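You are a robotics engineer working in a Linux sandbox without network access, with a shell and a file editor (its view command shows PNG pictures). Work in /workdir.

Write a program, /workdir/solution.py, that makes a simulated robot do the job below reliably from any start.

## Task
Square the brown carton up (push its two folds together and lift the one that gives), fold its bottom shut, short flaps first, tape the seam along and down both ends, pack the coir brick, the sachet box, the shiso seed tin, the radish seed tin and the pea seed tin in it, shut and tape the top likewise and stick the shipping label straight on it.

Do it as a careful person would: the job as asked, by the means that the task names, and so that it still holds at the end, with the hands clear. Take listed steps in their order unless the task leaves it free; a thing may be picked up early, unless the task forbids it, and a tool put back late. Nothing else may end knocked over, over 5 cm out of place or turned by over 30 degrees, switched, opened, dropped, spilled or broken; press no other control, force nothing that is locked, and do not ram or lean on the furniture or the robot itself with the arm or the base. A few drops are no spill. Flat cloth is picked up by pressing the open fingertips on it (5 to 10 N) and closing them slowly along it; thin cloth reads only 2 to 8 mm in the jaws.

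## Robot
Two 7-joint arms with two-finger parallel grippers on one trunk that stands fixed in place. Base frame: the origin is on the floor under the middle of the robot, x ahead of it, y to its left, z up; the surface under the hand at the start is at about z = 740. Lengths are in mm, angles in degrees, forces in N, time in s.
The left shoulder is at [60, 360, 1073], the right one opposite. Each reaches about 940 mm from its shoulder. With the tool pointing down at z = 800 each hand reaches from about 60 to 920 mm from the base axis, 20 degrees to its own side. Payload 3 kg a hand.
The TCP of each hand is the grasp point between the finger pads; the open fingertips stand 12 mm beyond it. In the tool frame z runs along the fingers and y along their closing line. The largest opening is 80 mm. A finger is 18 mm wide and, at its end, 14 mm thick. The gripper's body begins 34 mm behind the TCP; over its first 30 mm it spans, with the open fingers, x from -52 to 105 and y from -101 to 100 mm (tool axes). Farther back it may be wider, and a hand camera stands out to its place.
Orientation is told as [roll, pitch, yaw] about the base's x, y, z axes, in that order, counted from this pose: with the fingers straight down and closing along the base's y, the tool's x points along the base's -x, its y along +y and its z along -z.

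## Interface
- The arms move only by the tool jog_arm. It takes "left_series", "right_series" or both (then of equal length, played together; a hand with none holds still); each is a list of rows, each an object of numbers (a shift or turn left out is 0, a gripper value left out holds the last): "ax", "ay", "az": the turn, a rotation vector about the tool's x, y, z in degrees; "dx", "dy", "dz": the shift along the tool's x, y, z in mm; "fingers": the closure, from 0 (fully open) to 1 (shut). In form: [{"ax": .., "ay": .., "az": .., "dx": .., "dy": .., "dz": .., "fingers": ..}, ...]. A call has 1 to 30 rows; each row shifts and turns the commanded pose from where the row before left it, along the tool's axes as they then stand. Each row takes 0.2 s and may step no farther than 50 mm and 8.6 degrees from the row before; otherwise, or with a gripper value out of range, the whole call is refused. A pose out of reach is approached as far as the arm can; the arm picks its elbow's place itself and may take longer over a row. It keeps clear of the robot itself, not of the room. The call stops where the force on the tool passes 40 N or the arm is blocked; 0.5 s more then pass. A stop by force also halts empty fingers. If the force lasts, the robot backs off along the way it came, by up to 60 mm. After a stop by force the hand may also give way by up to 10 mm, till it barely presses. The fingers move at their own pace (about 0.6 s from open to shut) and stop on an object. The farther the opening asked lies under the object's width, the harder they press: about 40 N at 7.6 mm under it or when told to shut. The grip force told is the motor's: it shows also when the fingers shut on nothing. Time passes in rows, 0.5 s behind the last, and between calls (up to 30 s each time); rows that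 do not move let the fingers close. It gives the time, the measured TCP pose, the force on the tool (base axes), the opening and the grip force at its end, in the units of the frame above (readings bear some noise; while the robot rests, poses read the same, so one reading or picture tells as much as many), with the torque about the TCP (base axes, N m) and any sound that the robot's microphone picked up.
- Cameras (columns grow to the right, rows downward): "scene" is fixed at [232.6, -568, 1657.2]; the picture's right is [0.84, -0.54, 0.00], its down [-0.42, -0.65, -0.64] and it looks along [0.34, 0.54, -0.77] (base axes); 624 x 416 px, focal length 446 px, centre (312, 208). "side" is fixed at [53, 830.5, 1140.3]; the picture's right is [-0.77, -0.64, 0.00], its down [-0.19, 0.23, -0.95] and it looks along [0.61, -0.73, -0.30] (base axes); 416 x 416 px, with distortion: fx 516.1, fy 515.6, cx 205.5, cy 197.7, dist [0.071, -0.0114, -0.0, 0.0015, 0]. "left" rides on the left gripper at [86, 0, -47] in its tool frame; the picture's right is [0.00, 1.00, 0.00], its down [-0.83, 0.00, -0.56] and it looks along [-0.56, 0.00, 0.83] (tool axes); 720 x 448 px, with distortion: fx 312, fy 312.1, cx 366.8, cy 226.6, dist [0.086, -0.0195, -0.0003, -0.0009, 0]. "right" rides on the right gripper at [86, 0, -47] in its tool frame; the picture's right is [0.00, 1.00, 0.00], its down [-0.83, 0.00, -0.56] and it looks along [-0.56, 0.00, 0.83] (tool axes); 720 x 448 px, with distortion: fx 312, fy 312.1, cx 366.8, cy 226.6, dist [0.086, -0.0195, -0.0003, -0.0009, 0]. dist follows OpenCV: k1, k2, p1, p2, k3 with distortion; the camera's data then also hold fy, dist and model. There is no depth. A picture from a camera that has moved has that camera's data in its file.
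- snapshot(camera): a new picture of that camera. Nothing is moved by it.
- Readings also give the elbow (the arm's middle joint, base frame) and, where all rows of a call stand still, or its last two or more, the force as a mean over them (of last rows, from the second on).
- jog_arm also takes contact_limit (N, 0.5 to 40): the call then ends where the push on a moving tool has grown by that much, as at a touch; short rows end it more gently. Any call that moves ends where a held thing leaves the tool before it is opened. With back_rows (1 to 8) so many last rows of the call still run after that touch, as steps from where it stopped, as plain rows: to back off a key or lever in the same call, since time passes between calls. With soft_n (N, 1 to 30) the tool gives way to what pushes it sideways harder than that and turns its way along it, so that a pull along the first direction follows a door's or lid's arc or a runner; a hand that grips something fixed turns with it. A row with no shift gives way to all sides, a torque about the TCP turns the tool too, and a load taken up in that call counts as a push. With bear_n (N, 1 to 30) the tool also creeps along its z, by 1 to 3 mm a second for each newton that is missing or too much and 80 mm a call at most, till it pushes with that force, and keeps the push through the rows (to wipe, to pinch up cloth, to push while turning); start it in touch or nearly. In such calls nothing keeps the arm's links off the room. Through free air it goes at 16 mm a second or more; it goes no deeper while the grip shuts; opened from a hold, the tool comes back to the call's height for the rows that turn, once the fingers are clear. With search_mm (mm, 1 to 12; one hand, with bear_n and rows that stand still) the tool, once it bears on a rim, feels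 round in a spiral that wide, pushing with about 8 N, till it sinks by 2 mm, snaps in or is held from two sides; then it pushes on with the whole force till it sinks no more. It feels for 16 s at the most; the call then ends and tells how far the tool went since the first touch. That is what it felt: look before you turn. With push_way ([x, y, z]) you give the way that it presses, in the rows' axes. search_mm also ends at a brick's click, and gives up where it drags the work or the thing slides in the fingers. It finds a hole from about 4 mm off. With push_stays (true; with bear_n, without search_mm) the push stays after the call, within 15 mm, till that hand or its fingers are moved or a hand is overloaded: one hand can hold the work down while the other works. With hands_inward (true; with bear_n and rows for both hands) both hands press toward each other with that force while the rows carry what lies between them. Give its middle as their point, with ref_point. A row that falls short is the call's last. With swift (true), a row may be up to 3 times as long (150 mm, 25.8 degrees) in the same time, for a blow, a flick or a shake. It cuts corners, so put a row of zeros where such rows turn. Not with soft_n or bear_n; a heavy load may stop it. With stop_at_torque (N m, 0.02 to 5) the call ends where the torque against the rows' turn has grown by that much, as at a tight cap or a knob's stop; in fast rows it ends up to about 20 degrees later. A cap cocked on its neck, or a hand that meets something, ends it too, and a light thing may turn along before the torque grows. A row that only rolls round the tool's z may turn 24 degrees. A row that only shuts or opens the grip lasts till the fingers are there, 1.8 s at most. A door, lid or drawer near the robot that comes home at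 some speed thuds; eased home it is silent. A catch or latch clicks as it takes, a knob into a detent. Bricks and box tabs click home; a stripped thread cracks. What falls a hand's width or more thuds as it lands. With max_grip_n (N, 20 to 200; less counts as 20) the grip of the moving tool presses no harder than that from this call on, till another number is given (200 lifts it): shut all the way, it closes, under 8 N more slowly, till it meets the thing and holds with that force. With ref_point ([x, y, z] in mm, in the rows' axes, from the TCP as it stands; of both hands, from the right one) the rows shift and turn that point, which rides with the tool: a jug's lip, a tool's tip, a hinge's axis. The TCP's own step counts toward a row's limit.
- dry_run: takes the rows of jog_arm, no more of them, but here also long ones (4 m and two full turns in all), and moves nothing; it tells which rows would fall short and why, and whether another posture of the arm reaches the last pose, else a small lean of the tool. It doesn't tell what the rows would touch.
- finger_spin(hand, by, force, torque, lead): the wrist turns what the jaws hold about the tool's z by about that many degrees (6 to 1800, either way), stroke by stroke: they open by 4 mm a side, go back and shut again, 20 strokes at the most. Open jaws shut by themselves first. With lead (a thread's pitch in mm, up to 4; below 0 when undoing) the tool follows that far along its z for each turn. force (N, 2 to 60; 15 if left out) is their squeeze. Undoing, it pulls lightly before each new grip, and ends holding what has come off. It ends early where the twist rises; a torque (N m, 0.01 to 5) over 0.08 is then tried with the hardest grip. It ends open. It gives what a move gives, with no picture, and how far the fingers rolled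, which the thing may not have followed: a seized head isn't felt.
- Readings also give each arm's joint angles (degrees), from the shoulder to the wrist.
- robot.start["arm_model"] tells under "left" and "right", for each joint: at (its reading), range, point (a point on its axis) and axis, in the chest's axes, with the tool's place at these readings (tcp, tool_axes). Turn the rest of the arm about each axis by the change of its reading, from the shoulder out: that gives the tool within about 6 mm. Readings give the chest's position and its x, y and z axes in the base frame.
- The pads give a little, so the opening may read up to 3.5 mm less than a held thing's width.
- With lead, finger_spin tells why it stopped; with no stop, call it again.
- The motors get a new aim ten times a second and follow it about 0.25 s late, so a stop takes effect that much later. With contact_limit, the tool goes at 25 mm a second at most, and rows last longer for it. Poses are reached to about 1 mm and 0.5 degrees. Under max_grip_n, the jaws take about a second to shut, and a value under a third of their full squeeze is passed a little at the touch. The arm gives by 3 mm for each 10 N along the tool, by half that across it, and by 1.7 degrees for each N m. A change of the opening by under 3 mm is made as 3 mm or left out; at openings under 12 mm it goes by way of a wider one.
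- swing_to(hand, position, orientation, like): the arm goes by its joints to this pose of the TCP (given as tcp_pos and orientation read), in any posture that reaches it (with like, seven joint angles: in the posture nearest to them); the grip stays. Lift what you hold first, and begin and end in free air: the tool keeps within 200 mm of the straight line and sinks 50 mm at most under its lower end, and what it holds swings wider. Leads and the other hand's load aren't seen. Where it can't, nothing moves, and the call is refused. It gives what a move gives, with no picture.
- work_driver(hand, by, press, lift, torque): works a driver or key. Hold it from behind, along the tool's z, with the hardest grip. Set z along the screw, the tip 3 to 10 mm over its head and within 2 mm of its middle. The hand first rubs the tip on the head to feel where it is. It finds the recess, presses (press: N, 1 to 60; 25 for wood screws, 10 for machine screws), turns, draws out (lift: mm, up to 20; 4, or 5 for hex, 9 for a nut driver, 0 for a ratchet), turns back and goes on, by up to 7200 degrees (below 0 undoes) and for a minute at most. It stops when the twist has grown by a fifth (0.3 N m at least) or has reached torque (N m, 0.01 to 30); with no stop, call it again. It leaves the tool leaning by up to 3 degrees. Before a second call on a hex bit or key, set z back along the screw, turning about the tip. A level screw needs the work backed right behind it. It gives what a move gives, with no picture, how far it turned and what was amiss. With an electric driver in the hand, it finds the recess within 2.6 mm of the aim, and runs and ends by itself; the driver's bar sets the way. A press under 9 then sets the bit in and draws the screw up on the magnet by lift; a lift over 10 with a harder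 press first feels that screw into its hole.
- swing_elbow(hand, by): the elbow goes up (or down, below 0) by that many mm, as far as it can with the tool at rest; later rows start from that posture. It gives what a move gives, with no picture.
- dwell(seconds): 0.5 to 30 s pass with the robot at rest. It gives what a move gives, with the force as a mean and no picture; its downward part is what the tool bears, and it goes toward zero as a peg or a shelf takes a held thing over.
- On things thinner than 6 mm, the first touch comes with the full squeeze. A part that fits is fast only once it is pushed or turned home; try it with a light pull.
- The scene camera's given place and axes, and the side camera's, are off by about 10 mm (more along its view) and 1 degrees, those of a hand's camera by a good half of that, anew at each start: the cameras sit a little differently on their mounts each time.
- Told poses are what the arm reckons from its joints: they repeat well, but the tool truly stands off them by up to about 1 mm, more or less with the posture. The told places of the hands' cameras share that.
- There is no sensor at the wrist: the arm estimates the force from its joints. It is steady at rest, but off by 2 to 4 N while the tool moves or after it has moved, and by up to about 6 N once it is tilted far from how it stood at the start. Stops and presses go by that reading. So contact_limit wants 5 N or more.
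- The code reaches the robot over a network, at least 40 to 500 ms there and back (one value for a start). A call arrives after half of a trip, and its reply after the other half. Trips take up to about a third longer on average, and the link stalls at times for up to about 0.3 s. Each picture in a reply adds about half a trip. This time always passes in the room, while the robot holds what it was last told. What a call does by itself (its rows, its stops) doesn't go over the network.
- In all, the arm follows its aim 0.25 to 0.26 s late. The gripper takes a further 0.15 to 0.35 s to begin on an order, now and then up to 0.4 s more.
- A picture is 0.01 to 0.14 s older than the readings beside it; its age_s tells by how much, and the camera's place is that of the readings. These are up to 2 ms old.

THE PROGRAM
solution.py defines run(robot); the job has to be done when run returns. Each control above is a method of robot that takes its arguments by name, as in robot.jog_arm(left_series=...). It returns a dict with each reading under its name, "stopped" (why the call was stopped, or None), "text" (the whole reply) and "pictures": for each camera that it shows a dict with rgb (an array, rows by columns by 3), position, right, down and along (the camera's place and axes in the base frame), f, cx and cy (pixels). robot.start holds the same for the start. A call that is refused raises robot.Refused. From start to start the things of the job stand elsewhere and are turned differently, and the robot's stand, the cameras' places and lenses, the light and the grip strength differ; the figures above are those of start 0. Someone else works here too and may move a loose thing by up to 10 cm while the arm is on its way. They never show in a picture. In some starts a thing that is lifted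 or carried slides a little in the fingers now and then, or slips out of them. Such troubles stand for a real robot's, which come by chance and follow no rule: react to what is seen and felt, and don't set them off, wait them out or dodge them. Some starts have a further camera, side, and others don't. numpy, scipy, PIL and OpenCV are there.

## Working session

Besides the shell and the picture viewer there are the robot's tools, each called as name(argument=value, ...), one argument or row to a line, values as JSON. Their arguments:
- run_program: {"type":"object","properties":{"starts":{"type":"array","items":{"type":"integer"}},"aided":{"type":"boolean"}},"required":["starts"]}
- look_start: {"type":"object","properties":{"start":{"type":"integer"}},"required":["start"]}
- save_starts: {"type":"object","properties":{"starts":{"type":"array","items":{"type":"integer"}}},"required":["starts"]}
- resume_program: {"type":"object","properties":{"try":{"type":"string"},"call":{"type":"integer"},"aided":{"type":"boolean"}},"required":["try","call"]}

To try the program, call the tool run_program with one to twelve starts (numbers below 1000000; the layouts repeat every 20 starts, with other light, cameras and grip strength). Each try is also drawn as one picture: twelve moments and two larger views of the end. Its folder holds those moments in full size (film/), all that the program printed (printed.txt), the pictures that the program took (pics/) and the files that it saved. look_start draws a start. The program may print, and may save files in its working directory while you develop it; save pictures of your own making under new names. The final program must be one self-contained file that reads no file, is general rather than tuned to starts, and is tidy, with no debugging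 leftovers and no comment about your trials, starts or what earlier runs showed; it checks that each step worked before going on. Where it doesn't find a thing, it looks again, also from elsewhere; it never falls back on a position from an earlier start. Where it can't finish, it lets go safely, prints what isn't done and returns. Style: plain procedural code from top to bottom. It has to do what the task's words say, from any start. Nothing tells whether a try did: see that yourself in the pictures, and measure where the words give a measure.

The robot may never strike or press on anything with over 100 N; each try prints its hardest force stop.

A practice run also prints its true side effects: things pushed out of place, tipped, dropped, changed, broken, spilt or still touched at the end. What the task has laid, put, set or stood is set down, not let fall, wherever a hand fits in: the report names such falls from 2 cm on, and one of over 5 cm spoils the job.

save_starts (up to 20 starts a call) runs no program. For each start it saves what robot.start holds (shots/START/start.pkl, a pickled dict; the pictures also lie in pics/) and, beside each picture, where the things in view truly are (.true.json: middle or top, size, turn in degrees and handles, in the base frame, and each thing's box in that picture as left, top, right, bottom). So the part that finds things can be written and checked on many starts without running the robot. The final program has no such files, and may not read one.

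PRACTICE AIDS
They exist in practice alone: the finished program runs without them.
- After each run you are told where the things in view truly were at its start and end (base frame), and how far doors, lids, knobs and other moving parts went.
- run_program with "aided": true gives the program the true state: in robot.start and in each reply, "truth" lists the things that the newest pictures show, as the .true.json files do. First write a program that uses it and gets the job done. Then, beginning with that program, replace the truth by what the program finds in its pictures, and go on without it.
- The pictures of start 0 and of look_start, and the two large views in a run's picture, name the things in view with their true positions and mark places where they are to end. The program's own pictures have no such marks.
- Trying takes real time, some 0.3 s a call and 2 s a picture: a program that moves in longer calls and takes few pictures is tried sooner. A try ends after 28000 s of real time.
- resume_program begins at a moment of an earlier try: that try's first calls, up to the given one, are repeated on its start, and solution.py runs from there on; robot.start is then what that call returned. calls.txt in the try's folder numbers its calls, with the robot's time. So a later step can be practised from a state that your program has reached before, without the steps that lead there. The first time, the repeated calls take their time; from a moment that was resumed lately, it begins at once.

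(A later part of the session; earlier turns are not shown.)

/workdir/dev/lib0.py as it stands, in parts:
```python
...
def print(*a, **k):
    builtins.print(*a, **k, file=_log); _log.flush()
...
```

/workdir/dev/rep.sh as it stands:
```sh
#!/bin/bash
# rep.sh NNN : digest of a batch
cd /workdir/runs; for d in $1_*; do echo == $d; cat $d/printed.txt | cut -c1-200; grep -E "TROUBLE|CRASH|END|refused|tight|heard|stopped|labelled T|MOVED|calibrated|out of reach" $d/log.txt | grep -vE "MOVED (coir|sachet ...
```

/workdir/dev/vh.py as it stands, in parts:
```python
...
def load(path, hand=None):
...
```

run_program(
  starts=[701,705,713,707,700,702,704,710],
  aided=true,
)

```text
start 701: the program ran to its end; ended at 1578 s after 1020 calls; force stops 0; side effects: none; picture: runs/140_start701/film.png
truly, at the start (base frame, mm): brown carton middle [456.0, 78.0, 742.0], turned -90.0 degrees; coir brick middle [596.0, 455.0, 763.0], turned -78.0 degrees; brown carton inside top [411.0, 78.0, 818.0], turned -90.0 degrees; sachet box middle [458.0, 432.0, 761.0], turned -85.0 degrees; shiso seed tin middle [451.0, 335.0, 766.0], turned -89.0 degrees; radish seed tin middle [542.0, 350.0, 766.0], turned -79.0 degrees; pea seed tin middle [633.0, 365.0, 766.0], turned -69.0 degrees; shipping label middle [512.0, -456.0, 815.0], turned -99.0 degrees; brown carton back top flap middle [546.0, -71.0, 751.0], turned to 0.0 degrees (shut 90.0, open 0.0); brown carton front top flap middle [544.0, 79.0, 742.0], turned to 0.0 degrees (shut 90.0, open 0.0); brown carton left top flap middle [540.0, 114.0, 748.0], turned to 0.0 degrees (shut 90.0, open 0.0); brown carton back wall middle [457.0, -72.0, 751.0], turned to 178.0 degrees (shut 90.0, open 0.0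); picking board middle [534.0, 398.0, 743.0], turned -81.0 degrees; brown carton left wall middle [455.0, 113.0, 748.0], turned to 2.0 degrees (shut 90.0, open 0.0); brown carton left bottom flap middle [370.0, 113.0, 748.0], turned to 0.0 degrees (shut 90.0, open 0.0); carton leaflet middle [843.0, -230.0, 873.0], turned -96.0 degrees
truly, at the end (base frame, mm): brown carton middle [490.0, 79.0, 792.0], turned 27.0 degrees; coir brick middle [536.0, 45.0, 763.0], turned -152.0 degrees; brown carton inside top [525.0, 11.0, 748.0], turned 27.0 degrees; sachet box middle [484.0, 26.0, 761.0], turned -151.0 degrees; shiso seed tin middle [528.0, -41.0, 766.0], turned 110.0 degrees; radish seed tin middle [504.0, 50.0, 798.0], turned 176.0 degrees; pea seed tin middle [532.0, 2.0, 803.0], turned -174.0 degrees; shipping label middle [545.0, -17.0, 845.0], turned -62.0 degrees; brown carton back top flap middle [546.0, -21.0, 843.0], turned to 90.2 degrees (shut 90.0, open 0.0); brown carton front top flap middle [507.0, 45.0, 843.0], turned to 90.2 degrees (shut 90.0, open 0.0); brown carton left top flap middle [461.0, -21.0, 839.0], turned to 89.9 degrees (shut 90.0, open 0.0); red tape gun middle [524.0, -261.0, 769.0], turned -1.0 degrees; brown carton right top flap middle [593.0, 45.0, 839.0], turned to 89.9 degrees (shut 90.0, open 0.0); brown carton back wall middle [564.0, -55.0, 792.0], turned to 91.5 degrees (shut 90.0, open 0.0); brown carton left wall middle [427.0, -39.0, 792.0], turned to 88.5 degrees (shut 90.0, open 0.0); brown carton right wall middle [626.0, 63.0, 792.0], turned to 88.5 degrees (shut 90.0, open 0.0)
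truly, parts that move: brown carton back top flap turns from 90 (shut) to 0 (open) degrees: 0 at the start, -116.5 to 90.3 on the way, 90.2 at the end; brown carton front top flap turns from 90 (shut) to 0 (open) degrees: 0 at the start, -119.4 to 90.3 on the way, 90.2 at the end; brown carton left top flap turns from 90 (shut) to 0 (open) degrees: 0 at the start, -126.8 to 152.3 on the way, 89.9 at the end; brown carton back wall turns from 90 (shut) to 0 (open) degrees: 178 at the start, 45 to 178 on the way, 91.5 at the end; brown carton left wall turns from 90 (shut) to 0 (open) degrees: 2 at the start, 2 to 135 on the way, 88.5 at the end; brown carton left bottom flap turns from 90 (shut) to 0 (open) degrees: 0 at the start, 0 to 149.5 on the way, 89.7 at the end; brown carton right wall turns from 90 (shut) to 0 (open) degrees: 2 at the start, 2 to 135 on the way, 88.5 at the end; brown carton right top flap turns from 90 (shut) to 0 (open) degrees: -0 at the start, -126.7 to 150.7 on the way, 89.9 at the end
The carton is packed, taped and labelled.

start 705: the program ran to its end; ended at 2386 s after 1290 calls; force stops 1, the hardest at 40 N; side effects: none; picture: runs/140_start705/film.png
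truly, at the start (base frame, mm): brown carton middle [425.0, 116.0, 742.0], turned -59.0 degrees; coir brick middle [422.0, 396.0, 763.0], turned 77.0 degrees; brown carton inside top [387.0, 93.0, 818.0], turned -59.0 degrees; sachet box middle [557.0, 358.0, 761.0], turned 70.0 degrees; shiso seed tin middle [604.0, 443.0, 766.0], turned 66.0 degrees; radish seed tin middle [515.0, 468.0, 766.0], turned 76.0 degrees; pea seed tin middle [427.0, 492.0, 766.0], turned 86.0 degrees; shipping label middle [483.0, -409.0, 815.0], turned -91.0 degrees; brown carton back top flap middle [579.0, 34.0, 751.0], turned to 0.0 degrees (shut 90.0, open 0.0); picking board middle [502.0, 421.0, 743.0], turned 74.0 degrees; brown carton back wall middle [503.0, -12.0, 751.0], turned to 178.0 degrees (shut 90.0, open 0.0); brown carton back bottom flap middle [427.0, -58.0, 751.0], turned to 0.0 degrees (shut 90.0, open 0.0); brown carton front top flap middle [501.0, 162.0, 742.0], turned to 0.0 degrees (shut 90.0, open 0.0); brown carton left top flap middle [480.0, 190.0, 748.0], turned to 0.0 degrees (shut 90.0, open 0.0); brown carton left wall middle [407.0, 146.0, 748.0], turned to 2.0 degrees (shut 90.0, open 0.0); red tape gun middle [498.0, -236.0, 769.0], turned 11.0 degrees
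truly, at the end (base frame, mm): brown carton middle [467.0, 127.0, 792.0], turned 29.0 degrees; coir brick middle [515.0, 93.0, 763.0], turned 30.0 degrees; brown carton inside top [504.0, 60.0, 748.0], turned 29.0 degrees; sachet box middle [463.0, 73.0, 761.0], turned 30.0 degrees; shiso seed tin middle [511.0, 8.0, 766.0], turned -92.0 degrees; radish seed tin middle [484.0, 99.0, 798.0], turned -51.0 degrees; pea seed tin middle [510.0, 52.0, 803.0], turned -15.0 degrees; shipping label middle [524.0, 31.0, 845.0], turned -60.0 degrees; brown carton front top flap middle [486.0, 93.0, 843.0], turned to 90.2 degrees (shut 90.0, open 0.0); brown carton back top flap middle [527.0, 28.0, 843.0], turned to 90.2 degrees (shut 90.0, open 0.0); brown carton left top flap middle [441.0, 25.0, 839.0], turned to 89.9 degrees (shut 90.0, open 0.0); red tape gun middle [484.0, -217.0, 769.0], turned 1.0 degrees; brown carton right top flap middle [571.0, 95.0, 839.0], turned to 89.9 degrees (shut 90.0, open 0.0); brown carton back wall middle [545.0, -6.0, 792.0], turned to 91.5 degrees (shut 90.0, open 0.0); brown carton left wall middle [408.0, 6.0, 792.0], turned to 88.5 degrees (shut 90.0, open 0.0); brown carton right wall middle [604.0, 115.0, 792.0], turned to 88.5 degrees (shut 90.0, open 0.0)
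truly, parts that move: brown carton back top flap turns from 90 (shut) to 0 (open) degrees: 0 at the start, -116 to 90.3 on the way, 90.2 at the end; brown carton back wall turns from 90 (shut) to 0 (open) degrees: 178 at the start, 45 to 178 on the way, 91.5 at the end; brown carton back bottom flap turns from 90 (shut) to 0 (open) degrees: 0 at the start, -89.1 to 90.3 on the way, 90 at the end; brown carton front top flap turns from 90 (shut) to 0 (open) degrees: 0 at the start, -118.2 to 90.3 on the way, 90.2 at the end; brown carton left top flap turns from 90 (shut) to 0 (open) degrees: 0 at the start, -126.3 to 150.4 on the way, 89.9 at the end; brown carton left wall turns from 90 (shut) to 0 (open) degrees: 2 at the start, 2 to 135 on the way, 88.5 at the end; brown carton left bottom flap turns from 90 (shut) to 0 (open) degrees: 0 at the start, 0 to 147.7 on the way, 89.7 at the end; brown carton right bottom flap turns from 90 (shut) to 0 (open) degrees: -0 at the start, -0 to 149.9 on the way, 89.7 at the end
The carton is packed, taped and labelled.

start 713: the program ran to its end; ended at 1970 s after 1158 calls; force stops 0; side effects: none; picture: runs/140_start713/film.png
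truly, at the start (base frame, mm): brown carton middle [401.0, 47.0, 742.0], turned -98.0 degrees; coir brick middle [395.0, 397.0, 763.0], turned 34.0 degrees; brown carton inside top [357.0, 53.0, 818.0], turned -98.0 degrees; sachet box middle [468.0, 277.0, 761.0], turned 27.0 degrees; shiso seed tin middle [560.0, 307.0, 766.0], turned 23.0 degrees; radish seed tin middle [512.0, 385.0, 766.0], turned 33.0 degrees; pea seed tin middle [464.0, 464.0, 766.0], turned 43.0 degrees; shipping label middle [487.0, -461.0, 815.0], turned -95.0 degrees; picking board middle [471.0, 361.0, 743.0], turned 31.0 degrees; brown carton back wall middle [380.0, -101.0, 751.0], turned to 178.0 degrees (shut 90.0, open 0.0); brown carton back top flap middle [468.0, -114.0, 751.0], turned to 0.0 degrees (shut 90.0, open 0.0); brown carton right wall middle [375.0, -136.0, 744.0], turned to 2.0 degrees (shut 90.0, open 0.0); brown carton back bottom flap middle [292.0, -89.0, 751.0], turned to 0.0 degrees (shut 90.0, open 0.0); brown carton left wall middle [407.0, 82.0, 748.0], turned to 2.0 degrees (shut 90.0, open 0.0); brown carton front top flap middle [489.0, 34.0, 742.0], turned to 0.0 degrees (shut 90.0, open 0.0); brown carton right bottom flap middle [291.0, -124.0, 744.0], turned to -0.0 degrees (shut 90.0, open 0.0)
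truly, at the end (base frame, mm): brown carton middle [470.0, 51.0, 792.0], turned 28.0 degrees; coir brick middle [519.0, 17.0, 763.0], turned 30.0 degrees; brown carton inside top [505.0, -17.0, 748.0], turned 28.0 degrees; sachet box middle [467.0, -3.0, 761.0], turned 30.0 degrees; shiso seed tin middle [513.0, -67.0, 766.0], turned 94.0 degrees; radish seed tin middle [487.0, 22.0, 798.0], turned -69.0 degrees; pea seed tin middle [514.0, -26.0, 803.0], turned -60.0 degrees; shipping label middle [527.0, -44.0, 845.0], turned -61.0 degrees; brown carton front top flap middle [487.0, 17.0, 843.0], turned to 90.2 degrees (shut 90.0, open 0.0); brown carton back top flap middle [529.0, -48.0, 843.0], turned to 90.2 degrees (shut 90.0, open 0.0); red tape gun middle [447.0, -294.0, 769.0], turned 6.0 degrees; brown carton left top flap middle [442.0, -49.0, 839.0], turned to 89.9 degrees (shut 90.0, open 0.0); brown carton right top flap middle [574.0, 17.0, 839.0], turned to 89.9 degrees (shut 90.0, open 0.0); brown carton back wall middle [547.0, -82.0, 792.0], turned to 92.5 degrees (shut 90.0, open 0.0); brown carton left wall middle [409.0, -68.0, 792.0], turned to 87.5 degrees (shut 90.0, open 0.0); brown carton right wall middle [607.0, 36.0, 792.0], turned to 87.5 degrees (shut 90.0, open 0.0)
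truly, parts that move: brown carton back wall turns from 90 (shut) to 0 (open) degrees: 178 at the start, 45 to 178 on the way, 92.5 at the end; brown carton back top flap turns from 90 (shut) to 0 (open) degrees: 0 at the start, -116.8 to 90.3 on the way, 90.2 at the end; brown carton right wall turns from 90 (shut) to 0 (open) degrees: 2 at the start, 2 to 135 on the way, 87.5 at the end; brown carton back bottom flap turns from 90 (shut) to 0 (open) degrees: 0 at the start, -89.8 to 90.3 on the way, 90 at the end; brown carton left wall turns from 90 (shut) to 0 (open) degrees: 2 at the start, 2 to 135 on the way, 87.5 at the end; brown carton front top flap turns from 90 (shut) to 0 (open) degrees: 0 at the start, -118.4 to 90.3 on the way, 90.2 at the end; brown carton right bottom flap turns from 90 (shut) to 0 (open) degrees: -0 at the start, -0 to 151.9 on the way, 89.7 at the end; brown carton right top flap turns from 90 (shut) to 0 (open) degrees: -0 at the start, -124.3 to 152.7 on the way, 89.9 at the end
The carton is packed, taped and labelled.

start 707: the program ran to its end; ended at 1674 s after 1039 calls; force stops 0; side effects: none; picture: runs/140_start707/film.png
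truly, at the start (base frame, mm): brown carton middle [410.0, 105.0, 742.0], turned -90.0 degrees; coir brick middle [385.0, 419.0, 763.0], turned 76.0 degrees; brown carton inside top [365.0, 105.0, 818.0], turned -90.0 degrees; sachet box middle [519.0, 379.0, 761.0], turned 69.0 degrees; shiso seed tin middle [567.0, 463.0, 766.0], turned 65.0 degrees; radish seed tin middle [479.0, 489.0, 766.0], turned 75.0 degrees; pea seed tin middle [390.0, 516.0, 766.0], turned 85.0 degrees; shipping label middle [472.0, -400.0, 815.0], turned -90.0 degrees; picking board middle [465.0, 443.0, 743.0], turned 73.0 degrees; brown carton back top flap middle [499.0, -45.0, 751.0], turned to 0.0 degrees (shut 90.0, open 0.0); brown carton front top flap middle [499.0, 105.0, 742.0], turned to 0.0 degrees (shut 90.0, open 0.0); carton leaflet middle [735.0, -190.0, 873.0], turned -90.0 degrees; brown carton back wall middle [410.0, -45.0, 751.0], turned to 178.0 degrees (shut 90.0, open 0.0); brown carton left top flap middle [495.0, 140.0, 748.0], turned to 0.0 degrees (shut 90.0, open 0.0); brown carton left wall middle [410.0, 140.0, 748.0], turned to 2.0 degrees (shut 90.0, open 0.0); red tape gun middle [455.0, -250.0, 769.0], turned 10.0 degrees
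truly, at the end (base frame, mm): brown carton middle [450.0, 105.0, 792.0], turned 28.0 degrees; coir brick middle [499.0, 71.0, 763.0], turned 29.0 degrees; brown carton inside top [486.0, 37.0, 748.0], turned 28.0 degrees; sachet box middle [447.0, 52.0, 761.0], turned 29.0 degrees; shiso seed tin middle [492.0, -14.0, 766.0], turned -95.0 degrees; radish seed tin middle [467.0, 75.0, 798.0], turned -26.0 degrees; pea seed tin middle [496.0, 26.0, 803.0], turned -10.0 degrees; shipping label middle [505.0, 9.0, 845.0], turned -62.0 degrees; brown carton front top flap middle [468.0, 71.0, 843.0], turned to 90.2 degrees (shut 90.0, open 0.0); brown carton back top flap middle [508.0, 5.0, 843.0], turned to 90.2 degrees (shut 90.0, open 0.0); red tape gun middle [443.0, -241.0, 769.0], turned 0.0 degrees; brown carton left top flap middle [422.0, 5.0, 839.0], turned to 89.9 degrees (shut 90.0, open 0.0); brown carton right top flap middle [554.0, 72.0, 839.0], turned to 90.0 degrees (shut 90.0, open 0.0); brown carton back wall middle [526.0, -28.0, 792.0], turned to 92.0 degrees (shut 90.0, open 0.0); brown carton left wall middle [389.0, -14.0, 792.0], turned to 88.0 degrees (shut 90.0, open 0.0); brown carton right wall middle [587.0, 90.0, 792.0], turned to 88.0 degrees (shut 90.0, open 0.0)
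truly, parts that move: brown carton back top flap turns from 90 (shut) to 0 (open) degrees: 0 at the start, -119.1 to 90.3 on the way, 90.2 at the end; brown carton front top flap turns from 90 (shut) to 0 (open) degrees: 0 at the start, -118.1 to 90.3 on the way, 90.2 at the end; brown carton back wall turns from 90 (shut) to 0 (open) degrees: 178 at the start, 45 to 178 on the way, 92 at the end; brown carton left top flap turns from 90 (shut) to 0 (open) degrees: 0 at the start, -125.3 to 152.8 on the way, 89.9 at the end; brown carton left wall turns from 90 (shut) to 0 (open) degrees: 2 at the start, 2 to 135 on the way, 88 at the end; brown carton back bottom flap turns from 90 (shut) to 0 (open) degrees: 0 at the start, -90.1 to 90.3 on the way, 90 at the end; brown carton left bottom flap turns from 90 (shut) to 0 (open) degrees: 0 at the start, 0 to 149.3 on the way, 89.7 at the end; brown carton right top flap turns from 90 (shut) to 0 (open) degrees: -0 at the start, -125.9 to 155.2 on the way, 90 at the end
The carton is packed, taped and labelled.

start 700: the program ran to its end; ended at 1699 s after 999 calls; force stops 0; side effects: none; picture: runs/140_start700/film.png
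truly, at the start (base frame, mm): brown carton middle [589.0, 55.0, 742.0], turned -93.0 degrees; coir brick middle [550.0, 404.0, 763.0], turned 35.0 degrees; brown carton inside top [545.0, 57.0, 818.0], turned -93.0 degrees; sachet box middle [625.0, 286.0, 761.0], turned 28.0 degrees; shiso seed tin middle [716.0, 318.0, 766.0], turned 24.0 degrees; radish seed tin middle [667.0, 395.0, 766.0], turned 34.0 degrees; pea seed tin middle [617.0, 473.0, 766.0], turned 44.0 degrees; shipping label middle [639.0, -456.0, 815.0], turned -101.0 degrees; brown carton back bottom flap middle [492.0, -89.0, 751.0], turned to 0.0 degrees (shut 90.0, open 0.0); brown carton right bottom flap middle [493.0, -125.0, 744.0], turned to -0.0 degrees (shut 90.0, open 0.0); brown carton back wall middle [580.0, -95.0, 751.0], turned to 178.0 degrees (shut 90.0, open 0.0); brown carton right wall middle [578.0, -130.0, 744.0], turned to 2.0 degrees (shut 90.0, open 0.0); picking board middle [626.0, 370.0, 743.0], turned 32.0 degrees; red tape gun middle [574.0, -287.0, 769.0], turned 9.0 degrees; brown carton back top flap middle [669.0, -100.0, 751.0], turned to 0.0 degrees (shut 90.0, open 0.0); brown carton front bottom flap middle [501.0, 60.0, 742.0], turned to 0.0 degrees (shut 90.0, open 0.0)
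truly, at the end (base frame, mm): brown carton middle [513.0, 53.0, 792.0], turned 28.0 degrees; coir brick middle [562.0, 19.0, 763.0], turned 29.0 degrees; brown carton inside top [549.0, -15.0, 748.0], turned 28.0 degrees; sachet box middle [512.0, 0.0, 761.0], turned 29.0 degrees; shiso seed tin middle [556.0, -66.0, 766.0], turned -140.0 degrees; radish seed tin middle [531.0, 23.0, 798.0], turned -68.0 degrees; pea seed tin middle [558.0, -24.0, 803.0], turned -60.0 degrees; shipping label middle [570.0, -42.0, 845.0], turned -62.0 degrees; brown carton front top flap middle [531.0, 19.0, 843.0], turned to 90.2 degrees (shut 90.0, open 0.0); brown carton back top flap middle [571.0, -47.0, 843.0], turned to 90.2 degrees (shut 90.0, open 0.0); brown carton left top flap middle [485.0, -48.0, 839.0], turned to 89.9 degrees (shut 90.0, open 0.0); red tape gun middle [574.0, -291.0, 769.0], turned 7.0 degrees; brown carton right top flap middle [617.0, 19.0, 839.0], turned to 89.9 degrees (shut 90.0, open 0.0); brown carton back wall middle [589.0, -81.0, 792.0], turned to 91.7 degrees (shut 90.0, open 0.0); brown carton left wall middle [452.0, -66.0, 792.0], turned to 88.3 degrees (shut 90.0, open 0.0); brown carton right wall middle [650.0, 38.0, 792.0], turned to 88.3 degrees (shut 90.0, open 0.0)
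truly, parts that move: brown carton back bottom flap turns from 90 (shut) to 0 (open) degrees: 0 at the start, -89 to 90.3 on the way, 90 at the end; brown carton right bottom flap turns from 90 (shut) to 0 (open) degrees: -0 at the start, -0 to 150.1 on the way, 89.7 at the end; brown carton back wall turns from 90 (shut) to 0 (open) degrees: 178 at the start, 45 to 178 on the way, 91.7 at the end; brown carton right wall turns from 90 (shut) to 0 (open) degrees: 2 at the start, 2 to 135 on the way, 88.3 at the end; brown carton back top flap turns from 90 (shut) to 0 (open) degrees: 0 at the start, -115.8 to 90.3 on the way, 90.2 at the end; brown carton front bottom flap turns from 90 (shut) to 0 (open) degrees: 0 at the start, -89.2 to 90.3 on the way, 90 at the end; brown carton left bottom flap turns from 90 (shut) to 0 (open) degrees: 0 at the start, 0 to 150.1 on the way, 89.7 at the end; brown carton right top flap turns from 90 (shut) to 0 (open) degrees: -0 at the start, -125.9 to 154 on the way, 89.9 at the end
The carton is packed, taped and labelled.

start 702: the program ran to its end; ended at 1772 s after 1075 calls; force stops 0; side effects: none; picture: runs/140_start702/film.png
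truly, at the start (base frame, mm): brown carton middle [405.0, 29.0, 742.0], turned -69.0 degrees; coir brick middle [598.0, 317.0, 763.0], turned -153.0 degrees; brown carton inside top [363.0, 13.0, 818.0], turned -69.0 degrees; sachet box middle [541.0, 445.0, 761.0], turned -160.0 degrees; shiso seed tin middle [446.0, 427.0, 766.0], turned -164.0 degrees; radish seed tin middle [484.0, 343.0, 766.0], turned -154.0 degrees; pea seed tin middle [521.0, 259.0, 766.0], turned -144.0 degrees; shipping label middle [523.0, -452.0, 815.0], turned -92.0 degrees; brown carton back top flap middle [541.0, -80.0, 751.0], turned to 0.0 degrees (shut 90.0, open 0.0); brown carton front top flap middle [488.0, 60.0, 742.0], turned to 0.0 degrees (shut 90.0, open 0.0); brown carton back wall middle [458.0, -111.0, 751.0], turned to 178.0 degrees (shut 90.0, open 0.0); picking board middle [528.0, 362.0, 743.0], turned -156.0 degrees; brown carton left top flap middle [472.0, 92.0, 748.0], turned to 0.0 degrees (shut 90.0, open 0.0); brown carton right wall middle [471.0, -144.0, 744.0], turned to 2.0 degrees (shut 90.0, open 0.0); brown carton left wall middle [393.0, 62.0, 748.0], turned to 2.0 degrees (shut 90.0, open 0.0); brown carton back bottom flap middle [375.0, -143.0, 751.0], turned to 0.0 degrees (shut 90.0, open 0.0)
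truly, at the end (base frame, mm): brown carton middle [504.0, 67.0, 792.0], turned 29.0 degrees; coir brick middle [552.0, 34.0, 763.0], turned -150.0 degrees; brown carton inside top [541.0, 0.0, 748.0], turned 29.0 degrees; sachet box middle [501.0, 14.0, 761.0], turned 30.0 degrees; shiso seed tin middle [548.0, -52.0, 766.0], turned 37.0 degrees; radish seed tin middle [521.0, 37.0, 798.0], turned 114.0 degrees; pea seed tin middle [548.0, -10.0, 803.0], turned 123.0 degrees; shipping label middle [562.0, -27.0, 845.0], turned -61.0 degrees; brown carton front top flap middle [523.0, 34.0, 843.0], turned to 90.2 degrees (shut 90.0, open 0.0); brown carton back top flap middle [563.0, -32.0, 843.0], turned to 90.1 degrees (shut 90.0, open 0.0); brown carton left top flap middle [478.0, -34.0, 839.0], turned to 89.9 degrees (shut 90.0, open 0.0); red tape gun middle [485.0, -270.0, 769.0], turned 4.0 degrees; brown carton right top flap middle [608.0, 36.0, 839.0], turned to 89.9 degrees (shut 90.0, open 0.0); brown carton back wall middle [581.0, -66.0, 792.0], turned to 91.3 degrees (shut 90.0, open 0.0); brown carton left wall middle [445.0, -54.0, 792.0], turned to 88.7 degrees (shut 90.0, open 0.0); brown carton right wall middle [641.0, 55.0, 792.0], turned to 88.7 degrees (shut 90.0, open 0.0)
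truly, parts that move: brown carton back top flap turns from 90 (shut) to 0 (open) degrees: 0 at the start, -117.1 to 90.3 on the way, 90.1 at the end; brown carton front top flap turns from 90 (shut) to 0 (open) degrees: 0 at the start, -117.9 to 90.3 on the way, 90.2 at the end; brown carton back wall turns from 90 (shut) to 0 (open) degrees: 178 at the start, 45 to 178 on the way, 91.3 at the end; brown carton left top flap turns from 90 (shut) to 0 (open) degrees: 0 at the start, -126.2 to 149.4 on the way, 89.9 at the end; brown carton right wall turns from 90 (shut) to 0 (open) degrees: 2 at the start, 2 to 135 on the way, 88.7 at the end; brown carton left wall turns from 90 (shut) to 0 (open) degrees: 2 at the start, 2 to 135 on the way, 88.7 at the end; brown carton back bottom flap turns from 90 (shut) to 0 (open) degrees: 0 at the start, -90.1 to 90.3 on the way, 90 at the end; brown carton right bottom flap turns from 90 (shut) to 0 (open) degrees: -0 at the start, -0 to 151.7 on the way, 89.7 at the end
The carton is packed, taped and labelled.

start 704: the program ran to its end; ended at 1985 s after 1045 calls; force stops 0; side effects: none; picture: runs/140_start704/film.png
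truly, at the start (base frame, mm): brown carton middle [483.0, 106.0, 742.0], turned -70.0 degrees; coir brick middle [494.0, 349.0, 763.0], turned 177.0 degrees; brown carton inside top [441.0, 91.0, 818.0], turned -70.0 degrees; sachet box middle [509.0, 488.0, 761.0], turned 170.0 degrees; shiso seed tin middle [417.0, 520.0, 766.0], turned 166.0 degrees; radish seed tin middle [408.0, 428.0, 766.0], turned 176.0 degrees; pea seed tin middle [398.0, 337.0, 766.0], turned -174.0 degrees; shipping label middle [533.0, -408.0, 815.0], turned -92.0 degrees; picking board middle [455.0, 423.0, 743.0], turned 174.0 degrees; carton leaflet middle [842.0, -147.0, 873.0], turned -83.0 degrees; brown carton back top flap middle [617.0, -6.0, 751.0], turned to 0.0 degrees (shut 90.0, open 0.0); brown carton right top flap middle [625.0, -40.0, 744.0], turned to -0.0 degrees (shut 90.0, open 0.0); brown carton back wall middle [533.0, -35.0, 751.0], turned to 178.0 degrees (shut 90.0, open 0.0); brown carton right wall middle [545.0, -69.0, 744.0], turned to 2.0 degrees (shut 90.0, open 0.0); brown carton front top flap middle [566.0, 136.0, 742.0], turned to 0.0 degrees (shut 90.0, open 0.0); brown carton right bottom flap middle [465.0, -97.0, 744.0], turned to -0.0 degrees (shut 90.0, open 0.0)
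truly, at the end (base frame, mm): brown carton middle [509.0, 95.0, 792.0], turned 28.0 degrees; coir brick middle [558.0, 61.0, 763.0], turned 30.0 degrees; brown carton inside top [546.0, 27.0, 748.0], turned 28.0 degrees; sachet box middle [507.0, 42.0, 761.0], turned 30.0 degrees; shiso seed tin middle [551.0, -25.0, 766.0], turned 3.0 degrees; radish seed tin middle [526.0, 66.0, 798.0], turned 75.0 degrees; pea seed tin middle [551.0, 18.0, 803.0], turned 90.0 degrees; shipping label middle [565.0, -4.0, 845.0], turned -60.0 degrees; brown carton front top flap middle [527.0, 61.0, 843.0], turned to 90.2 degrees (shut 90.0, open 0.0); brown carton back top flap middle [567.0, -5.0, 843.0], turned to 90.2 degrees (shut 90.0, open 0.0); brown carton left top flap middle [482.0, -6.0, 839.0], turned to 89.9 degrees (shut 90.0, open 0.0); red tape gun middle [464.0, -248.0, 769.0], turned 12.0 degrees; brown carton right top flap middle [612.0, 62.0, 839.0], turned to 89.9 degrees (shut 90.0, open 0.0); brown carton back wall middle [585.0, -39.0, 792.0], turned to 91.4 degrees (shut 90.0, open 0.0); brown carton left wall middle [449.0, -25.0, 792.0], turned to 88.6 degrees (shut 90.0, open 0.0); brown carton right wall middle [646.0, 81.0, 792.0], turned to 88.6 degrees (shut 90.0, open 0.0)
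truly, parts that move: brown carton back top flap turns from 90 (shut) to 0 (open) degrees: 0 at the start, -114.9 to 90.3 on the way, 90.2 at the end; brown carton right top flap turns from 90 (shut) to 0 (open) degrees: -0 at the start, -125.1 to 151.3 on the way, 89.9 at the end; brown carton back wall turns from 90 (shut) to 0 (open) degrees: 178 at the start, 45 to 178 on the way, 91.4 at the end; brown carton right wall turns from 90 (shut) to 0 (open) degrees: 2 at the start, 2 to 135 on the way, 88.6 at the end; brown carton front top flap turns from 90 (shut) to 0 (open) degrees: 0 at the start, -117.8 to 90.3 on the way, 90.2 at the end; brown carton right bottom flap turns from 90 (shut) to 0 (open) degrees: -0 at the start, -0 to 149.7 on the way, 89.7 at the end; brown carton left top flap turns from 90 (shut) to 0 (open) degrees: 0 at the start, -126.6 to 152.9 on the way, 89.9 at the end; brown carton left wall turns from 90 (shut) to 0 (open) degrees: 2 at the start, 2 to 135 on the way, 88.6 at the end
The carton is packed, taped and labelled.

start 710: the program ran to its end; ended at 1692 s after 945 calls; force stops 0; side effects: none; picture: runs/140_start710/film.png
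truly, at the start (base frame, mm): brown carton middle [648.0, 204.0, 742.0], turned -78.0 degrees; coir brick middle [548.0, 431.0, 763.0], turned 103.0 degrees; brown carton inside top [604.0, 195.0, 818.0], turned -78.0 degrees; sachet box middle [686.0, 456.0, 761.0], turned 96.0 degrees; shiso seed tin middle [691.0, 553.0, 766.0], turned 92.0 degrees; radish seed tin middle [600.0, 536.0, 766.0], turned 102.0 degrees; pea seed tin middle [510.0, 520.0, 766.0], turned 112.0 degrees; shipping label middle [700.0, -362.0, 815.0], turned -85.0 degrees; picking board middle [609.0, 489.0, 743.0], turned 100.0 degrees; red tape gun middle [620.0, -154.0, 769.0], turned 10.0 degrees; brown carton right bottom flap middle [603.0, 6.0, 744.0], turned to -0.0 degrees (shut 90.0, open 0.0); brown carton back bottom flap middle [592.0, 39.0, 751.0], turned to 0.0 degrees (shut 90.0, open 0.0); brown carton back wall middle [679.0, 58.0, 751.0], turned to 178.0 degrees (shut 90.0, open 0.0); brown carton left bottom flap middle [557.0, 221.0, 748.0], turned to 0.0 degrees (shut 90.0, open 0.0); brown carton left wall middle [640.0, 239.0, 748.0], turned to 2.0 degrees (shut 90.0, open 0.0); brown carton front bottom flap middle [561.0, 186.0, 742.0], turned to 0.0 degrees (shut 90.0, open 0.0)
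truly, at the end (base frame, mm): brown carton middle [561.0, 184.0, 792.0], turned 29.0 degrees; coir brick middle [610.0, 151.0, 763.0], turned 30.0 degrees; brown carton inside top [598.0, 117.0, 748.0], turned 29.0 degrees; sachet box middle [559.0, 131.0, 761.0], turned 30.0 degrees; shiso seed tin middle [603.0, 64.0, 766.0], turned -69.0 degrees; radish seed tin middle [576.0, 155.0, 798.0], turned -2.0 degrees; pea seed tin middle [604.0, 109.0, 803.0], turned 5.0 degrees; shipping label middle [618.0, 90.0, 845.0], turned -60.0 degrees; brown carton front top flap middle [580.0, 150.0, 843.0], turned to 90.2 degrees (shut 90.0, open 0.0); brown carton back top flap middle [619.0, 84.0, 843.0], turned to 90.2 degrees (shut 90.0, open 0.0); brown carton left top flap middle [534.0, 82.0, 839.0], turned to 89.9 degrees (shut 90.0, open 0.0); brown carton right top flap middle [664.0, 152.0, 839.0], turned to 89.9 degrees (shut 90.0, open 0.0); red tape gun middle [621.0, -157.0, 769.0], turned 10.0 degrees; brown carton back wall middle [637.0, 50.0, 792.0], turned to 91.1 degrees (shut 90.0, open 0.0); brown carton left wall middle [501.0, 63.0, 792.0], turned to 88.9 degrees (shut 90.0, open 0.0); brown carton right wall middle [697.0, 171.0, 792.0], turned to 88.9 degrees (shut 90.0, open 0.0)
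truly, parts that move: brown carton right bottom flap turns from 90 (shut) to 0 (open) degrees: -0 at the start, -0 to 151.6 on the way, 89.7 at the end; brown carton back bottom flap turns from 90 (shut) to 0 (open) degrees: 0 at the start, -88.3 to 90.3 on the way, 90 at the end; brown carton back wall turns from 90 (shut) to 0 (open) degrees: 178 at the start, 45 to 178 on the way, 91.1 at the end; brown carton left bottom flap turns from 90 (shut) to 0 (open) degrees: 0 at the start, 0 to 146.1 on the way, 89.7 at the end; brown carton left wall turns from 90 (shut) to 0 (open) degrees: 2 at the start, 2 to 135 on the way, 88.9 at the end; brown carton front bottom flap turns from 90 (shut) to 0 (open) degrees: 0 at the start, -88.6 to 90.3 on the way, 90 at the end; brown carton left top flap turns from 90 (shut) to 0 (open) degrees: 0 at the start, -126.2 to 151.2 on the way, 89.9 at the end; brown carton front top flap turns from 90 (shut) to 0 (open) degrees: 0 at the start, -118.3 to 90.3 on the way, 90.2 at the end
The carton is packed, taped and labelled.
```

```bash
cd /workdir/dev; ./rep.sh 140 | cut -c1-260
```

```text
== 140_start700
The carton is packed, taped and labelled.
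 #34 calibrated [-2.8  2.  -5.9 -0.   0.1  0.3] 0.47
 #34 calibrated [ 3.2 -4.8 -6.2 -0.  -0.3  0.2] 0.53
 #678 ['stopped in row 3 (right hand): the held thing left the tool; the commanded pose is now the measured one']
 #678 TROUBLE stopped in row 3 (right hand): the held thing left the tool; the commanded pose is now the measured one [('tape_half', 1488), ('follow', 877), ('go', 188), ('move', 181)] L [517.8  18.2 851.4] [-3.8  1.7  8.7] R [ 531.8 -309.6  871.5] [ 1.2 -2.2 
#999 labelled True q 1.05 {'centre': [570.0, -42.0, 845.0], 'yaw': -62.0, 'tilt': 0}
#999 END t=1698 cpu 79
== 140_start701
The carton is packed, taped and labelled.
 #40 calibrated [-5.8  1.8  1.6  0.4  0.3 -0.5] 0.55
 #40 calibrated [ 3.2  2.8 -0.9  0.2 -0.5 -0.1] 0.49
#1020 labelled True q 1.00 {'centre': [545.0, -17.0, 845.0], 'yaw': -62.0, 'tilt': 0}
#1020 END t=1578 cpu 86
== 140_start702
The carton is packed, taped and labelled.
 #40 calibrated [ -0.1  -3.1 -14.5   0.3   0.3   0.2] 0.54
 #40 calibrated [ 1.1  3.4 -4.2  0.4 -0.1 -0.5] 0.59
 #629 TROUBLE the radish seed tin has been moved [('pack', 1708), ('take', 869), ('look_closely', 849)] L [486.  344.6 825.6] [-0.1 -1.  -1.2] R [ 516.1 -228.5 1075. ] [0.8 1.  0. ]
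#1075 labelled True q 0.89 {'centre': [562.0, -27.0, 845.0], 'yaw': -61.0, 'tilt': 0}
#1075 END t=1772 cpu 85
== 140_start704
The carton is packed, taped and labelled.
 #40 calibrated [  1.7   4.2 -12.5  -0.2  -0.5   0.3] 0.63
 #40 calibrated [-3.1  5.5 10.6  0.   0.6 -0.2] 0.48
#1045 labelled True q 1.05 {'centre': [565.0, -4.0, 845.0], 'yaw': -60.0, 'tilt': 0}
#1045 END t=1984 cpu 79
== 140_start705
The carton is packed, taped and labelled.
 #41 calibrated [-7.5 -0.8  0.4  0.3  0.2  0.1] 0.51
 #41 calibrated [ 1.7  3.1  6.9  0.4  0.1 -0.1] 0.45
 #636 ['heard: thud', 'stopped in row 6 (left hand): the held thing left the tool; the commanded pose is now the measured one']
 #636 TROUBLE stopped in row 6 (left hand): the held thing left the tool; the commanded pose is now the measured one [('pack', 1709), ('follow', 877), ('go', 188), ('move', 181)] L [499.5 310.7 943.3] [ 1.2 -1.6 -1. ] R [ 473.5 -171.9 1075. ] [0.  2.  0.6]
 #688 ['stopped in row 3 (left hand): the held thing left the tool; the commanded pose is now the measured one']
 #688 TROUBLE stopped in row 3 (left hand): the held thing left the tool; the commanded pose is now the measured one [('pack', 1708), ('take', 871), ('go', 188), ('move', 181)] L [504.6 349.7 800.5] [ 2.5 -1.  -0.7] R [ 474.9 -170.8 1075. ] [-0.1  1.1  1.1]
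 #692 ['stopped in row 7 (left hand): the force on the tool passed its limit at 40 N (the readings are from after the stop); the commanded pose is now the measured one']
 #906 ['heard: thud', 'stopped in row 21 (right hand): the held thing left the tool; the commanded pose is now the measured one']
 #906 TROUBLE stopped in row 21 (right hand): the held thing left the tool; the commanded pose is now the measured one [('tape_half', 1490), ('put_back', 889), ('go', 188), ('move', 181)] L [466.9  92.2 851.4] [ 0.2 -0.1  2.6] R [ 443.  -235.5  821.9] [-4.1 -0
 #1009 tight right -25/6
#1290 labelled True q 1.02 {'centre': [524.0, 31.0, 845.0], 'yaw': -60.0, 'tilt': 0}
#1290 END t=2385 cpu 148
== 140_start707
The carton is packed, taped and labelled.
 #38 calibrated [ 4.3  1.5 -5.4 -0.  -0.5 -0.8] 0.51
 #38 calibrated [-4.8  2.3  1.5  0.4 -0.  -0.3] 0.55
 #750 tight right 3/13
 #881 tight right 3/13
#1039 labelled True q 1.05 {'centre': [505.0, 9.0, 845.0], 'yaw': -62.0, 'tilt': 0}
#1039 END t=1673 cpu 90
== 140_start710
The carton is packed, taped and labelled.
 #34 calibrated [ 5.8  6.7  1.4 -0.2 -0.2  0.5] 0.72
 #34 calibrated [-1.1  0.8 -3.2  0.1 -0.  -0.5] 0.40
#945 labelled True q 0.87 {'centre': [618.0, 90.0, 845.0], 'yaw': -60.0, 'tilt': 0}
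#945 END t=1691 cpu 64
== 140_start713
The carton is packed, taped and labelled.
 #42 calibrated [ 0.   0.3  5.7 -0.2  0.6  0.3] 0.46
 #42 calibrated [7.8 0.3 5.5 0.1 0.5 0.4] 0.49
 #529 TROUBLE the coir brick has been moved [('pack', 1708), ('take', 869), ('look_closely', 849)] L [398.2 392.6 824.1] [1.3 0.  2.1] R [ 483.4 -250.5 1075. ] [ 2.1  2.  -1.4]
 #644 ['heard: thud', 'stopped in row 7 (left hand): the held thing left the tool; the commanded pose is now the measured one']
 #644 TROUBLE stopped in row 7 (left hand): the held thing left the tool; the commanded pose is now the measured one [('pack', 1709), ('follow', 877), ('go', 188), ('move', 181)] L [547.5 139.  940.7] [ 0.3 -0.2 -0.3] R [ 482.2 -252.9 1075. ] [ 2.1  1.3 -2.2]
#1158 labelled True q 1.05 {'centre': [527.0, -44.0, 845.0], 'yaw': -61.0, 'tilt': 0}
#1158 END t=1969 cpu 106
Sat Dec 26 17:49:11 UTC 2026
```

```bash
cd /workdir/runs; awk -F'#' '{split($2,a," "); if (a[1]>=625 && a[1]<=740) print}' 140_start705/log.txt | cut -c1-330; echo; awk -F'#' '{split($2,a," "); if (a[1]>=515 && a[1]<=565) print}' 140_start713/log.txt | cut -c1-250; echo;  awk -F'#' '{split($2,a," "); if (a[1]>=618 && a[1]<=660) print}' 140_start702/log.txt | cut -c1-250
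```

```text
 #625 found radish seed tin q 1.11 [516.2 469.6   1. ] err [1.2 1.6 0. ]
 #630 close look red q 1.11 [0.3 0.1 0.1]
 #636 ['heard: thud', 'stopped in row 6 (left hand): the held thing left the tool; the commanded pose is now the measured one']
 #636 TROUBLE stopped in row 6 (left hand): the held thing left the tool; the commanded pose is now the measured one [('pack', 1709), ('follow', 877), ('go', 188), ('move', 181)] L [499.5 310.7 943.3] [ 1.2 -1.6 -1. ] R [ 473.5 -171.9 1075. ] [0.  2.  0.6]
#637 let_go t=1164
#640 recover radish seed tin t=1168
 #646 carton upright [494.9  59.2 -47.6  -0.8 -66.8 -68.3 -73.  -72.2] true [438.0, 6.0, 792.0] 132.0/90 baT=-66 frT=-68 leT=-73 riT=-73
 #649 in carton False [('coir', [24.0, 25.0, 763.0], 5), ('sach', [-31.0, 34.0, 762.0], 7), ('shis', [-23.0, -46.0, 766.0], 6)]
 #664 stray upright [502.5 348.3   2. ] q 1.73 true {'centre': [501.0, 347.0, 766.0], 'yaw': 53.0, 'tilt': 0} local [-208.5  200.4    0. ]
#664 pack radish seed tin t=1206
 #674 carton upright [494.8  58.8 -47.6  -0.8 -66.5 -68.  -72.6 -71.8] true [438.0, 6.0, 792.0] 132.0/90 baT=-66 frT=-68 leT=-73 riT=-73
 #679 found radish seed tin q 1.11 [501.8 348.1   1.7] err [0.8 1.1 0. ]
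 #684 close look red q 1.11 [ 0.5  0.5 -1.6]
 #688 ['stopped in row 3 (left hand): the held thing left the tool; the commanded pose is now the measured one']
 #688 TROUBLE stopped in row 3 (left hand): the held thing left the tool; the commanded pose is now the measured one [('pack', 1708), ('take', 871), ('go', 188), ('move', 181)] L [504.6 349.7 800.5] [ 2.5 -1.  -0.7] R [ 474.9 -170.8 1075. ] [-0.1  1.1  1.1]
#689 let_go t=1247
 #692 ['stopped in row 7 (left hand): the force on the tool passed its limit at 40 N (the readings are from after the stop); the commanded pose is now the measured one']
#692 recover radish seed tin t=1255
 #699 carton upright [494.7  59.  -47.7  -0.8 -66.2 -67.9 -72.8 -72.2] true [438.0, 6.0, 792.0] 132.0/90 baT=-66 frT=-68 leT=-73 riT=-73
 #702 in carton False [('coir', [24.0, 25.0, 763.0], 5), ('sach', [-31.0, 34.0, 762.0], 7), ('shis', [-23.0, -46.0, 766.0], 6)]
 #718 stray upright [505.3 346.3   0.6] q 1.92 true {'centre': [504.0, 345.0, 766.0], 'yaw': 54.0, 'tilt': 0} local [-205.3  201.3    0. ]
#718 pack radish seed tin t=1298
 #728 carton upright [494.7  58.9 -47.7  -0.8 -66.5 -67.8 -72.8 -72.1] true [438.0, 6.0, 792.0] 132.0/90 baT=-66 frT=-68 leT=-73 riT=-73
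 #733 found radish seed tin q 1.11 [504.7 346.5   0.4] err [0.7 1.5 0. ]
 #738 close look red q 1.11 [0.1 0.1 1.5]

#519 carton upright [504.1 -21.6 -48.1  -1.  -67.6 -67.4 -72.4 -73.4] true [448.0, -74.0, 792.0] 131.0/90 baT=-67 frT=-68 leT=-73 riT=-72
#519 pack coir brick t=916
 #524 found coir brick q 1.25 [395.7 396.3  34.1] err [ 0.7 -0.7  0.1]
 #529 close look coir q 1.03 [30.2  1.2  2.5]
 #529 TROUBLE the coir brick has been moved [('pack', 1708), ('take', 869), ('look_closely', 849)] L [398.2 392.6 824.1] [1.3 0.  2.1] R [ 483.4 -250.5 1075. ] [ 2.1  2.  -1.4]
#530 let_go t=927
#532 recover coir brick t=932
 #539 carton upright [504.  -21.6 -48.2  -1.1 -67.6 -67.1 -72.3 -73.4] true [448.0, -74.0, 792.0] 131.0/90 baT=-67 frT=-68 leT=-73 riT=-72
 #542 in carton False []
 #555 stray upright [425.6 398.5  36.8] q 0.26 true {'centre': [425.0, 399.0, 763.0], 'yaw': 37.0, 'tilt': 0} local [-365.3  221.9    0. ]
#555 pack coir brick t=962
 #564 carton upright [504.2 -21.5 -48.2  -1.  -67.3 -67.2 -72.4 -73.4] true [448.0, -74.0, 792.0] 131.0/90 baT=-67 frT=-68 leT=-73 riT=-72

 #619 carton upright [536.2   1.7 -46.9  -0.1 -66.1 -66.6 -71.7 -72.6] true [480.0, -52.0, 792.0] 133.0/90 baT=-67 frT=-67 leT=-72 riT=-72
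 #624 found radish seed tin q 1.11 [483.9 342.4   2. ] err [-0.1 -0.6  0. ]
 #627 MOVED radish seed tin [484.0, 343.0, 766.0] -154.0 -> [533.0, 323.0, 767.0] -148.0 0
 #629 close look red q 0.57 [ 51.1 -32.1   1.2]
 #629 TROUBLE the radish seed tin has been moved [('pack', 1708), ('take', 869), ('look_closely', 849)] L [486.  344.6 825.6] [-0.1 -1.  -1.2] R [ 516.1 -228.5 1075. ] [0.8 1.  0. ]
#630 let_go t=1033
#632 recover radish seed tin t=1037
 #638 carton upright [536.3   1.8 -46.8  -0.1 -66.2 -67.  -71.9 -72.8] true [480.0, -52.0, 792.0] 133.0/90 baT=-67 frT=-67 leT=-72 riT=-72
 #641 in carton False [('coir', [25.0, 25.0, 763.0], 6), ('sach', [-30.0, 34.0, 761.0], 7), ('shis', [-21.0, -47.0, 766.0], 6)]
 #657 stray upright [563.7 313.5   1.6] q 1.97 true {'centre': [563.0, 313.0, 766.0], 'yaw': -140.0, 'tilt': 0} local [-208.3  233.4    0. ]
#657 pack radish seed tin t=1070
```

```bash
cd /workdir/runs/140_start705; sed -n 684,700p calls.txt; ls pics | awk -F_ '$1>=700 && $1<=790' | grep png | tr '\n' ' '; ls p06[89]* state6[89]*; python3 - <<'EOF'
import pickle, numpy as np
np.set_printoptions(precision=1, suppress=True, linewidth=200)
import glob
for f in sorted(glob.glob('p06[89]*')):
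    p = pickle.load(open(f,'rb')); r = p['reply']; print(f, r['left_tcp_pos'], r['left_orientation'], r['left_joint angles'], r['left_elbow'], r['right_elbow'])
s, tr = pickle.load(open('state692.pkl','rb')); print(s['left'], s['shelf'])
for k,t in tr.items():
    if 'carton' not in k and 'centre' in t and t['centre'][2] > 900: print(k, t['centre'], t.get('size'))
EOF
```

```text
684 1239.0 s snapshot
685 1242.4 s jog_arm
686 1244.4 s jog_arm
687 1245.8 s jog_arm
688 1247.4 s jog_arm
689 1247.7 s snapshot
690 1249.5 s jog_arm
691 1252.5 s jog_arm
692 1255.0 s jog_arm
693 1257.1 s jog_arm
694 1261.5 s jog_arm
695 1262.6 s jog_arm
696 1263.6 s jog_arm
697 1265.4 s jog_arm
698 1265.8 s snapshot
699 1266.3 s snapshot
700 1268.5 s jog_arm
704_left.png 705_right.png 708_left.png 715_left.png 717_left.png 719_left.png 721_left.png 723_left.png 732_left.png 733_right.png 739_left.png 740_left.png 741_right.png 744_left.png 749_scene.png 758_left.png 759_right.png 762_left.png 770_left.png 772_left.png 774_left.png 776_left.png 778_left.png 788_left.png 789_right.png p0680l_make_sure_of_carton.pkl
p0681r_make_sure_of_carton.pkl
p0684l_look_closely.pkl
p0689s_get_in.pkl
p0698l_find_carton.pkl
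p0699r_find_carton.pkl
state689.pkl
state692.pkl
p0680l_make_sure_of_carton.pkl [505.0, 349.9, 890.3] [-0.2, 15.1, 44.9] [39.0, 7.6, -40.3, 139.5, 20.9, 47.8, 27.6] [174.0, 336.0, 1378.1] [211.0, -631.0, 1174.9]
p0681r_make_sure_of_carton.pkl [505.0, 349.9, 890.3] [-0.2, 15.1, 44.9] [39.0, 7.6, -40.3, 139.5, 20.9, 47.8, 27.6] [174.0, 336.0, 1378.1] [211.0, -631.0, 1174.9]
p0684l_look_closely.pkl [504.1, 349.9, 825.4] [-0.1, 15.1, 45.0] [35.3, 18.5, -34.7, 138.7, 33.1, 41.8, 18.1] [221.9, 303.1, 1351.1] [211.0, -631.0, 1174.9]
p0689s_get_in.pkl [504.6, 349.7, 800.5] [0.1, 15.2, 45.0] [32.9, 22.7, -31.6, 137.5, 36.9, 40.0, 15.2] [239.8, 295.0, 1338.1] [211.9, -630.9, 1175.1]
p0698l_find_carton.pkl [475.2, 288.9, 1074.3] [0.2, -20.0, -90.3] [60.4, -39.0, -53.2, 143.6, -12.8, 57.9, -70.8] [37.9, 532.1, 1350.0] [211.2, -630.9, 1175.1]
p0699r_find_carton.pkl [475.2, 288.9, 1074.3] [0.2, -20.0, -90.3] [60.4, -39.0, -53.2, 143.6, -12.8, 57.9, -70.8] [37.9, 532.1, 1350.0] [211.2, -630.9, 1175.1]
(array([503.6, 350.3, 800.4]), array([[-0.7, -0.7, -0.2],
       [-0.7,  0.7, -0.2],
       [ 0.3,  0. , -1. ]])) 524.5940687832888
tapered collar [654.0, -88.0, 1438.0] [27.0, 27.0, 21.0]
shiso pot [699.0, -165.0, 1460.0] [52.0, 52.0, 64.0]
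```

```bash
cd /workdir/runs/140_start705; python3 - <<'EOF'
import pickle
p = pickle.load(open('p0689s_get_in.pkl','rb')); r = p['reply']; print(r['left_gripper_width'], r['left_grasp_force'], r['stopped'])
print(p['all']['radish seed tin'])
for n in (689, 692, 718):
    s, tr = pickle.load(open('state%d.pkl' % n,'rb')); print(n, s['held'], s['astray'])
EOF
grep -h "left the tool" /workdir/runs/1[2-4]*/log.txt | grep TROUBLE | wc -l
python3 - <<'EOF'
import pickle, glob
for f in sorted(glob.glob('/workdir/runs/1[2-4]*/p*s_*.pkl')):
    p = pickle.load(open(f,'rb')); r = p['reply']
    if r.get('stopped') and 'left the tool' in r['stopped']:
        h = 'left' if '(left' in r['stopped'] else 'right'
        print(f.split('/')[3], f.split('/')[4][:5], h, r[h + '_gripper_width'], r[h + '_grasp_force'], p['S']['held'][h], end=' | ')
EOF
```

```text
19.3 0.0 stopped in row 3 (left hand): the held thing left the tool; the commanded pose is now the measured one
{'name': 'radish seed tin', 'centre': [504.0, 345.0, 766.0], 'size': [54.0, 54.0, 40.0], 'yaw': 54.0, 'tilt': 0, 'foot_top_z': [746.0, 786.0]}
689 {'left': 'radish seed tin', 'right': None} {'radish seed tin', 'shiso seed tin', 'coir brick', 'sachet box'}
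692 {'left': 'radish seed tin', 'right': None} {'radish seed tin', 'shiso seed tin', 'coir brick', 'sachet box'}
718 {'left': 'radish seed tin', 'right': None} {'radish seed tin', 'shiso seed tin', 'coir brick', 'sachet box'}
22
122_start406 p0355 right 0.0 18.5 tape gun | 122_start408 p0218 right 0.0 21.9 tape gun | 122_start408 p0394 right 0.0 21.7 tape gun | 122_start411 p0328 right 0.0 25.5 tape gun | 124_start411 p0360 right 0.0 25.3 tape gun | 134_start406 p0514 left 40.8 0.7 coir brick | 134_start406 p0893 right 0.0 18.8 tape gun | 134_start411 p0532 left 0.0 12.2 shiso seed tin | 134_start411 p0581 left 0.0 0.2 shiso seed tin | 134_start411 p0745 left 42.2 0.1 pea seed tin | 134_start415 p0567 left 36.6 0.1 sachet box | 134_start416 p0518 left 22.0 0.0 sachet box | 136_start611 p0572 left 0.0 0.0 radish seed tin | 136_start611 p0835 right 0.0 21.7 tape gun | 136_start613 p0351 right 0.0 18.8 tape gun | 136_start614 p0230 right 0.0 30.3 tape gun | 136_start614 p0684 left 0.0 34.1 pea seed tin | 140_start700 p0679 right 0.0 25.1 tape gun | 140_start705 p0637 left 0.0 21.6 radish seed tin | 140_start705 p0689 left 19.3 0.0 radish seed tin | 140_start705 p0907 right 0.0 22.4 tape gun | 140_start713 p0645 left 0.0 28.5 shiso seed tin | 
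```

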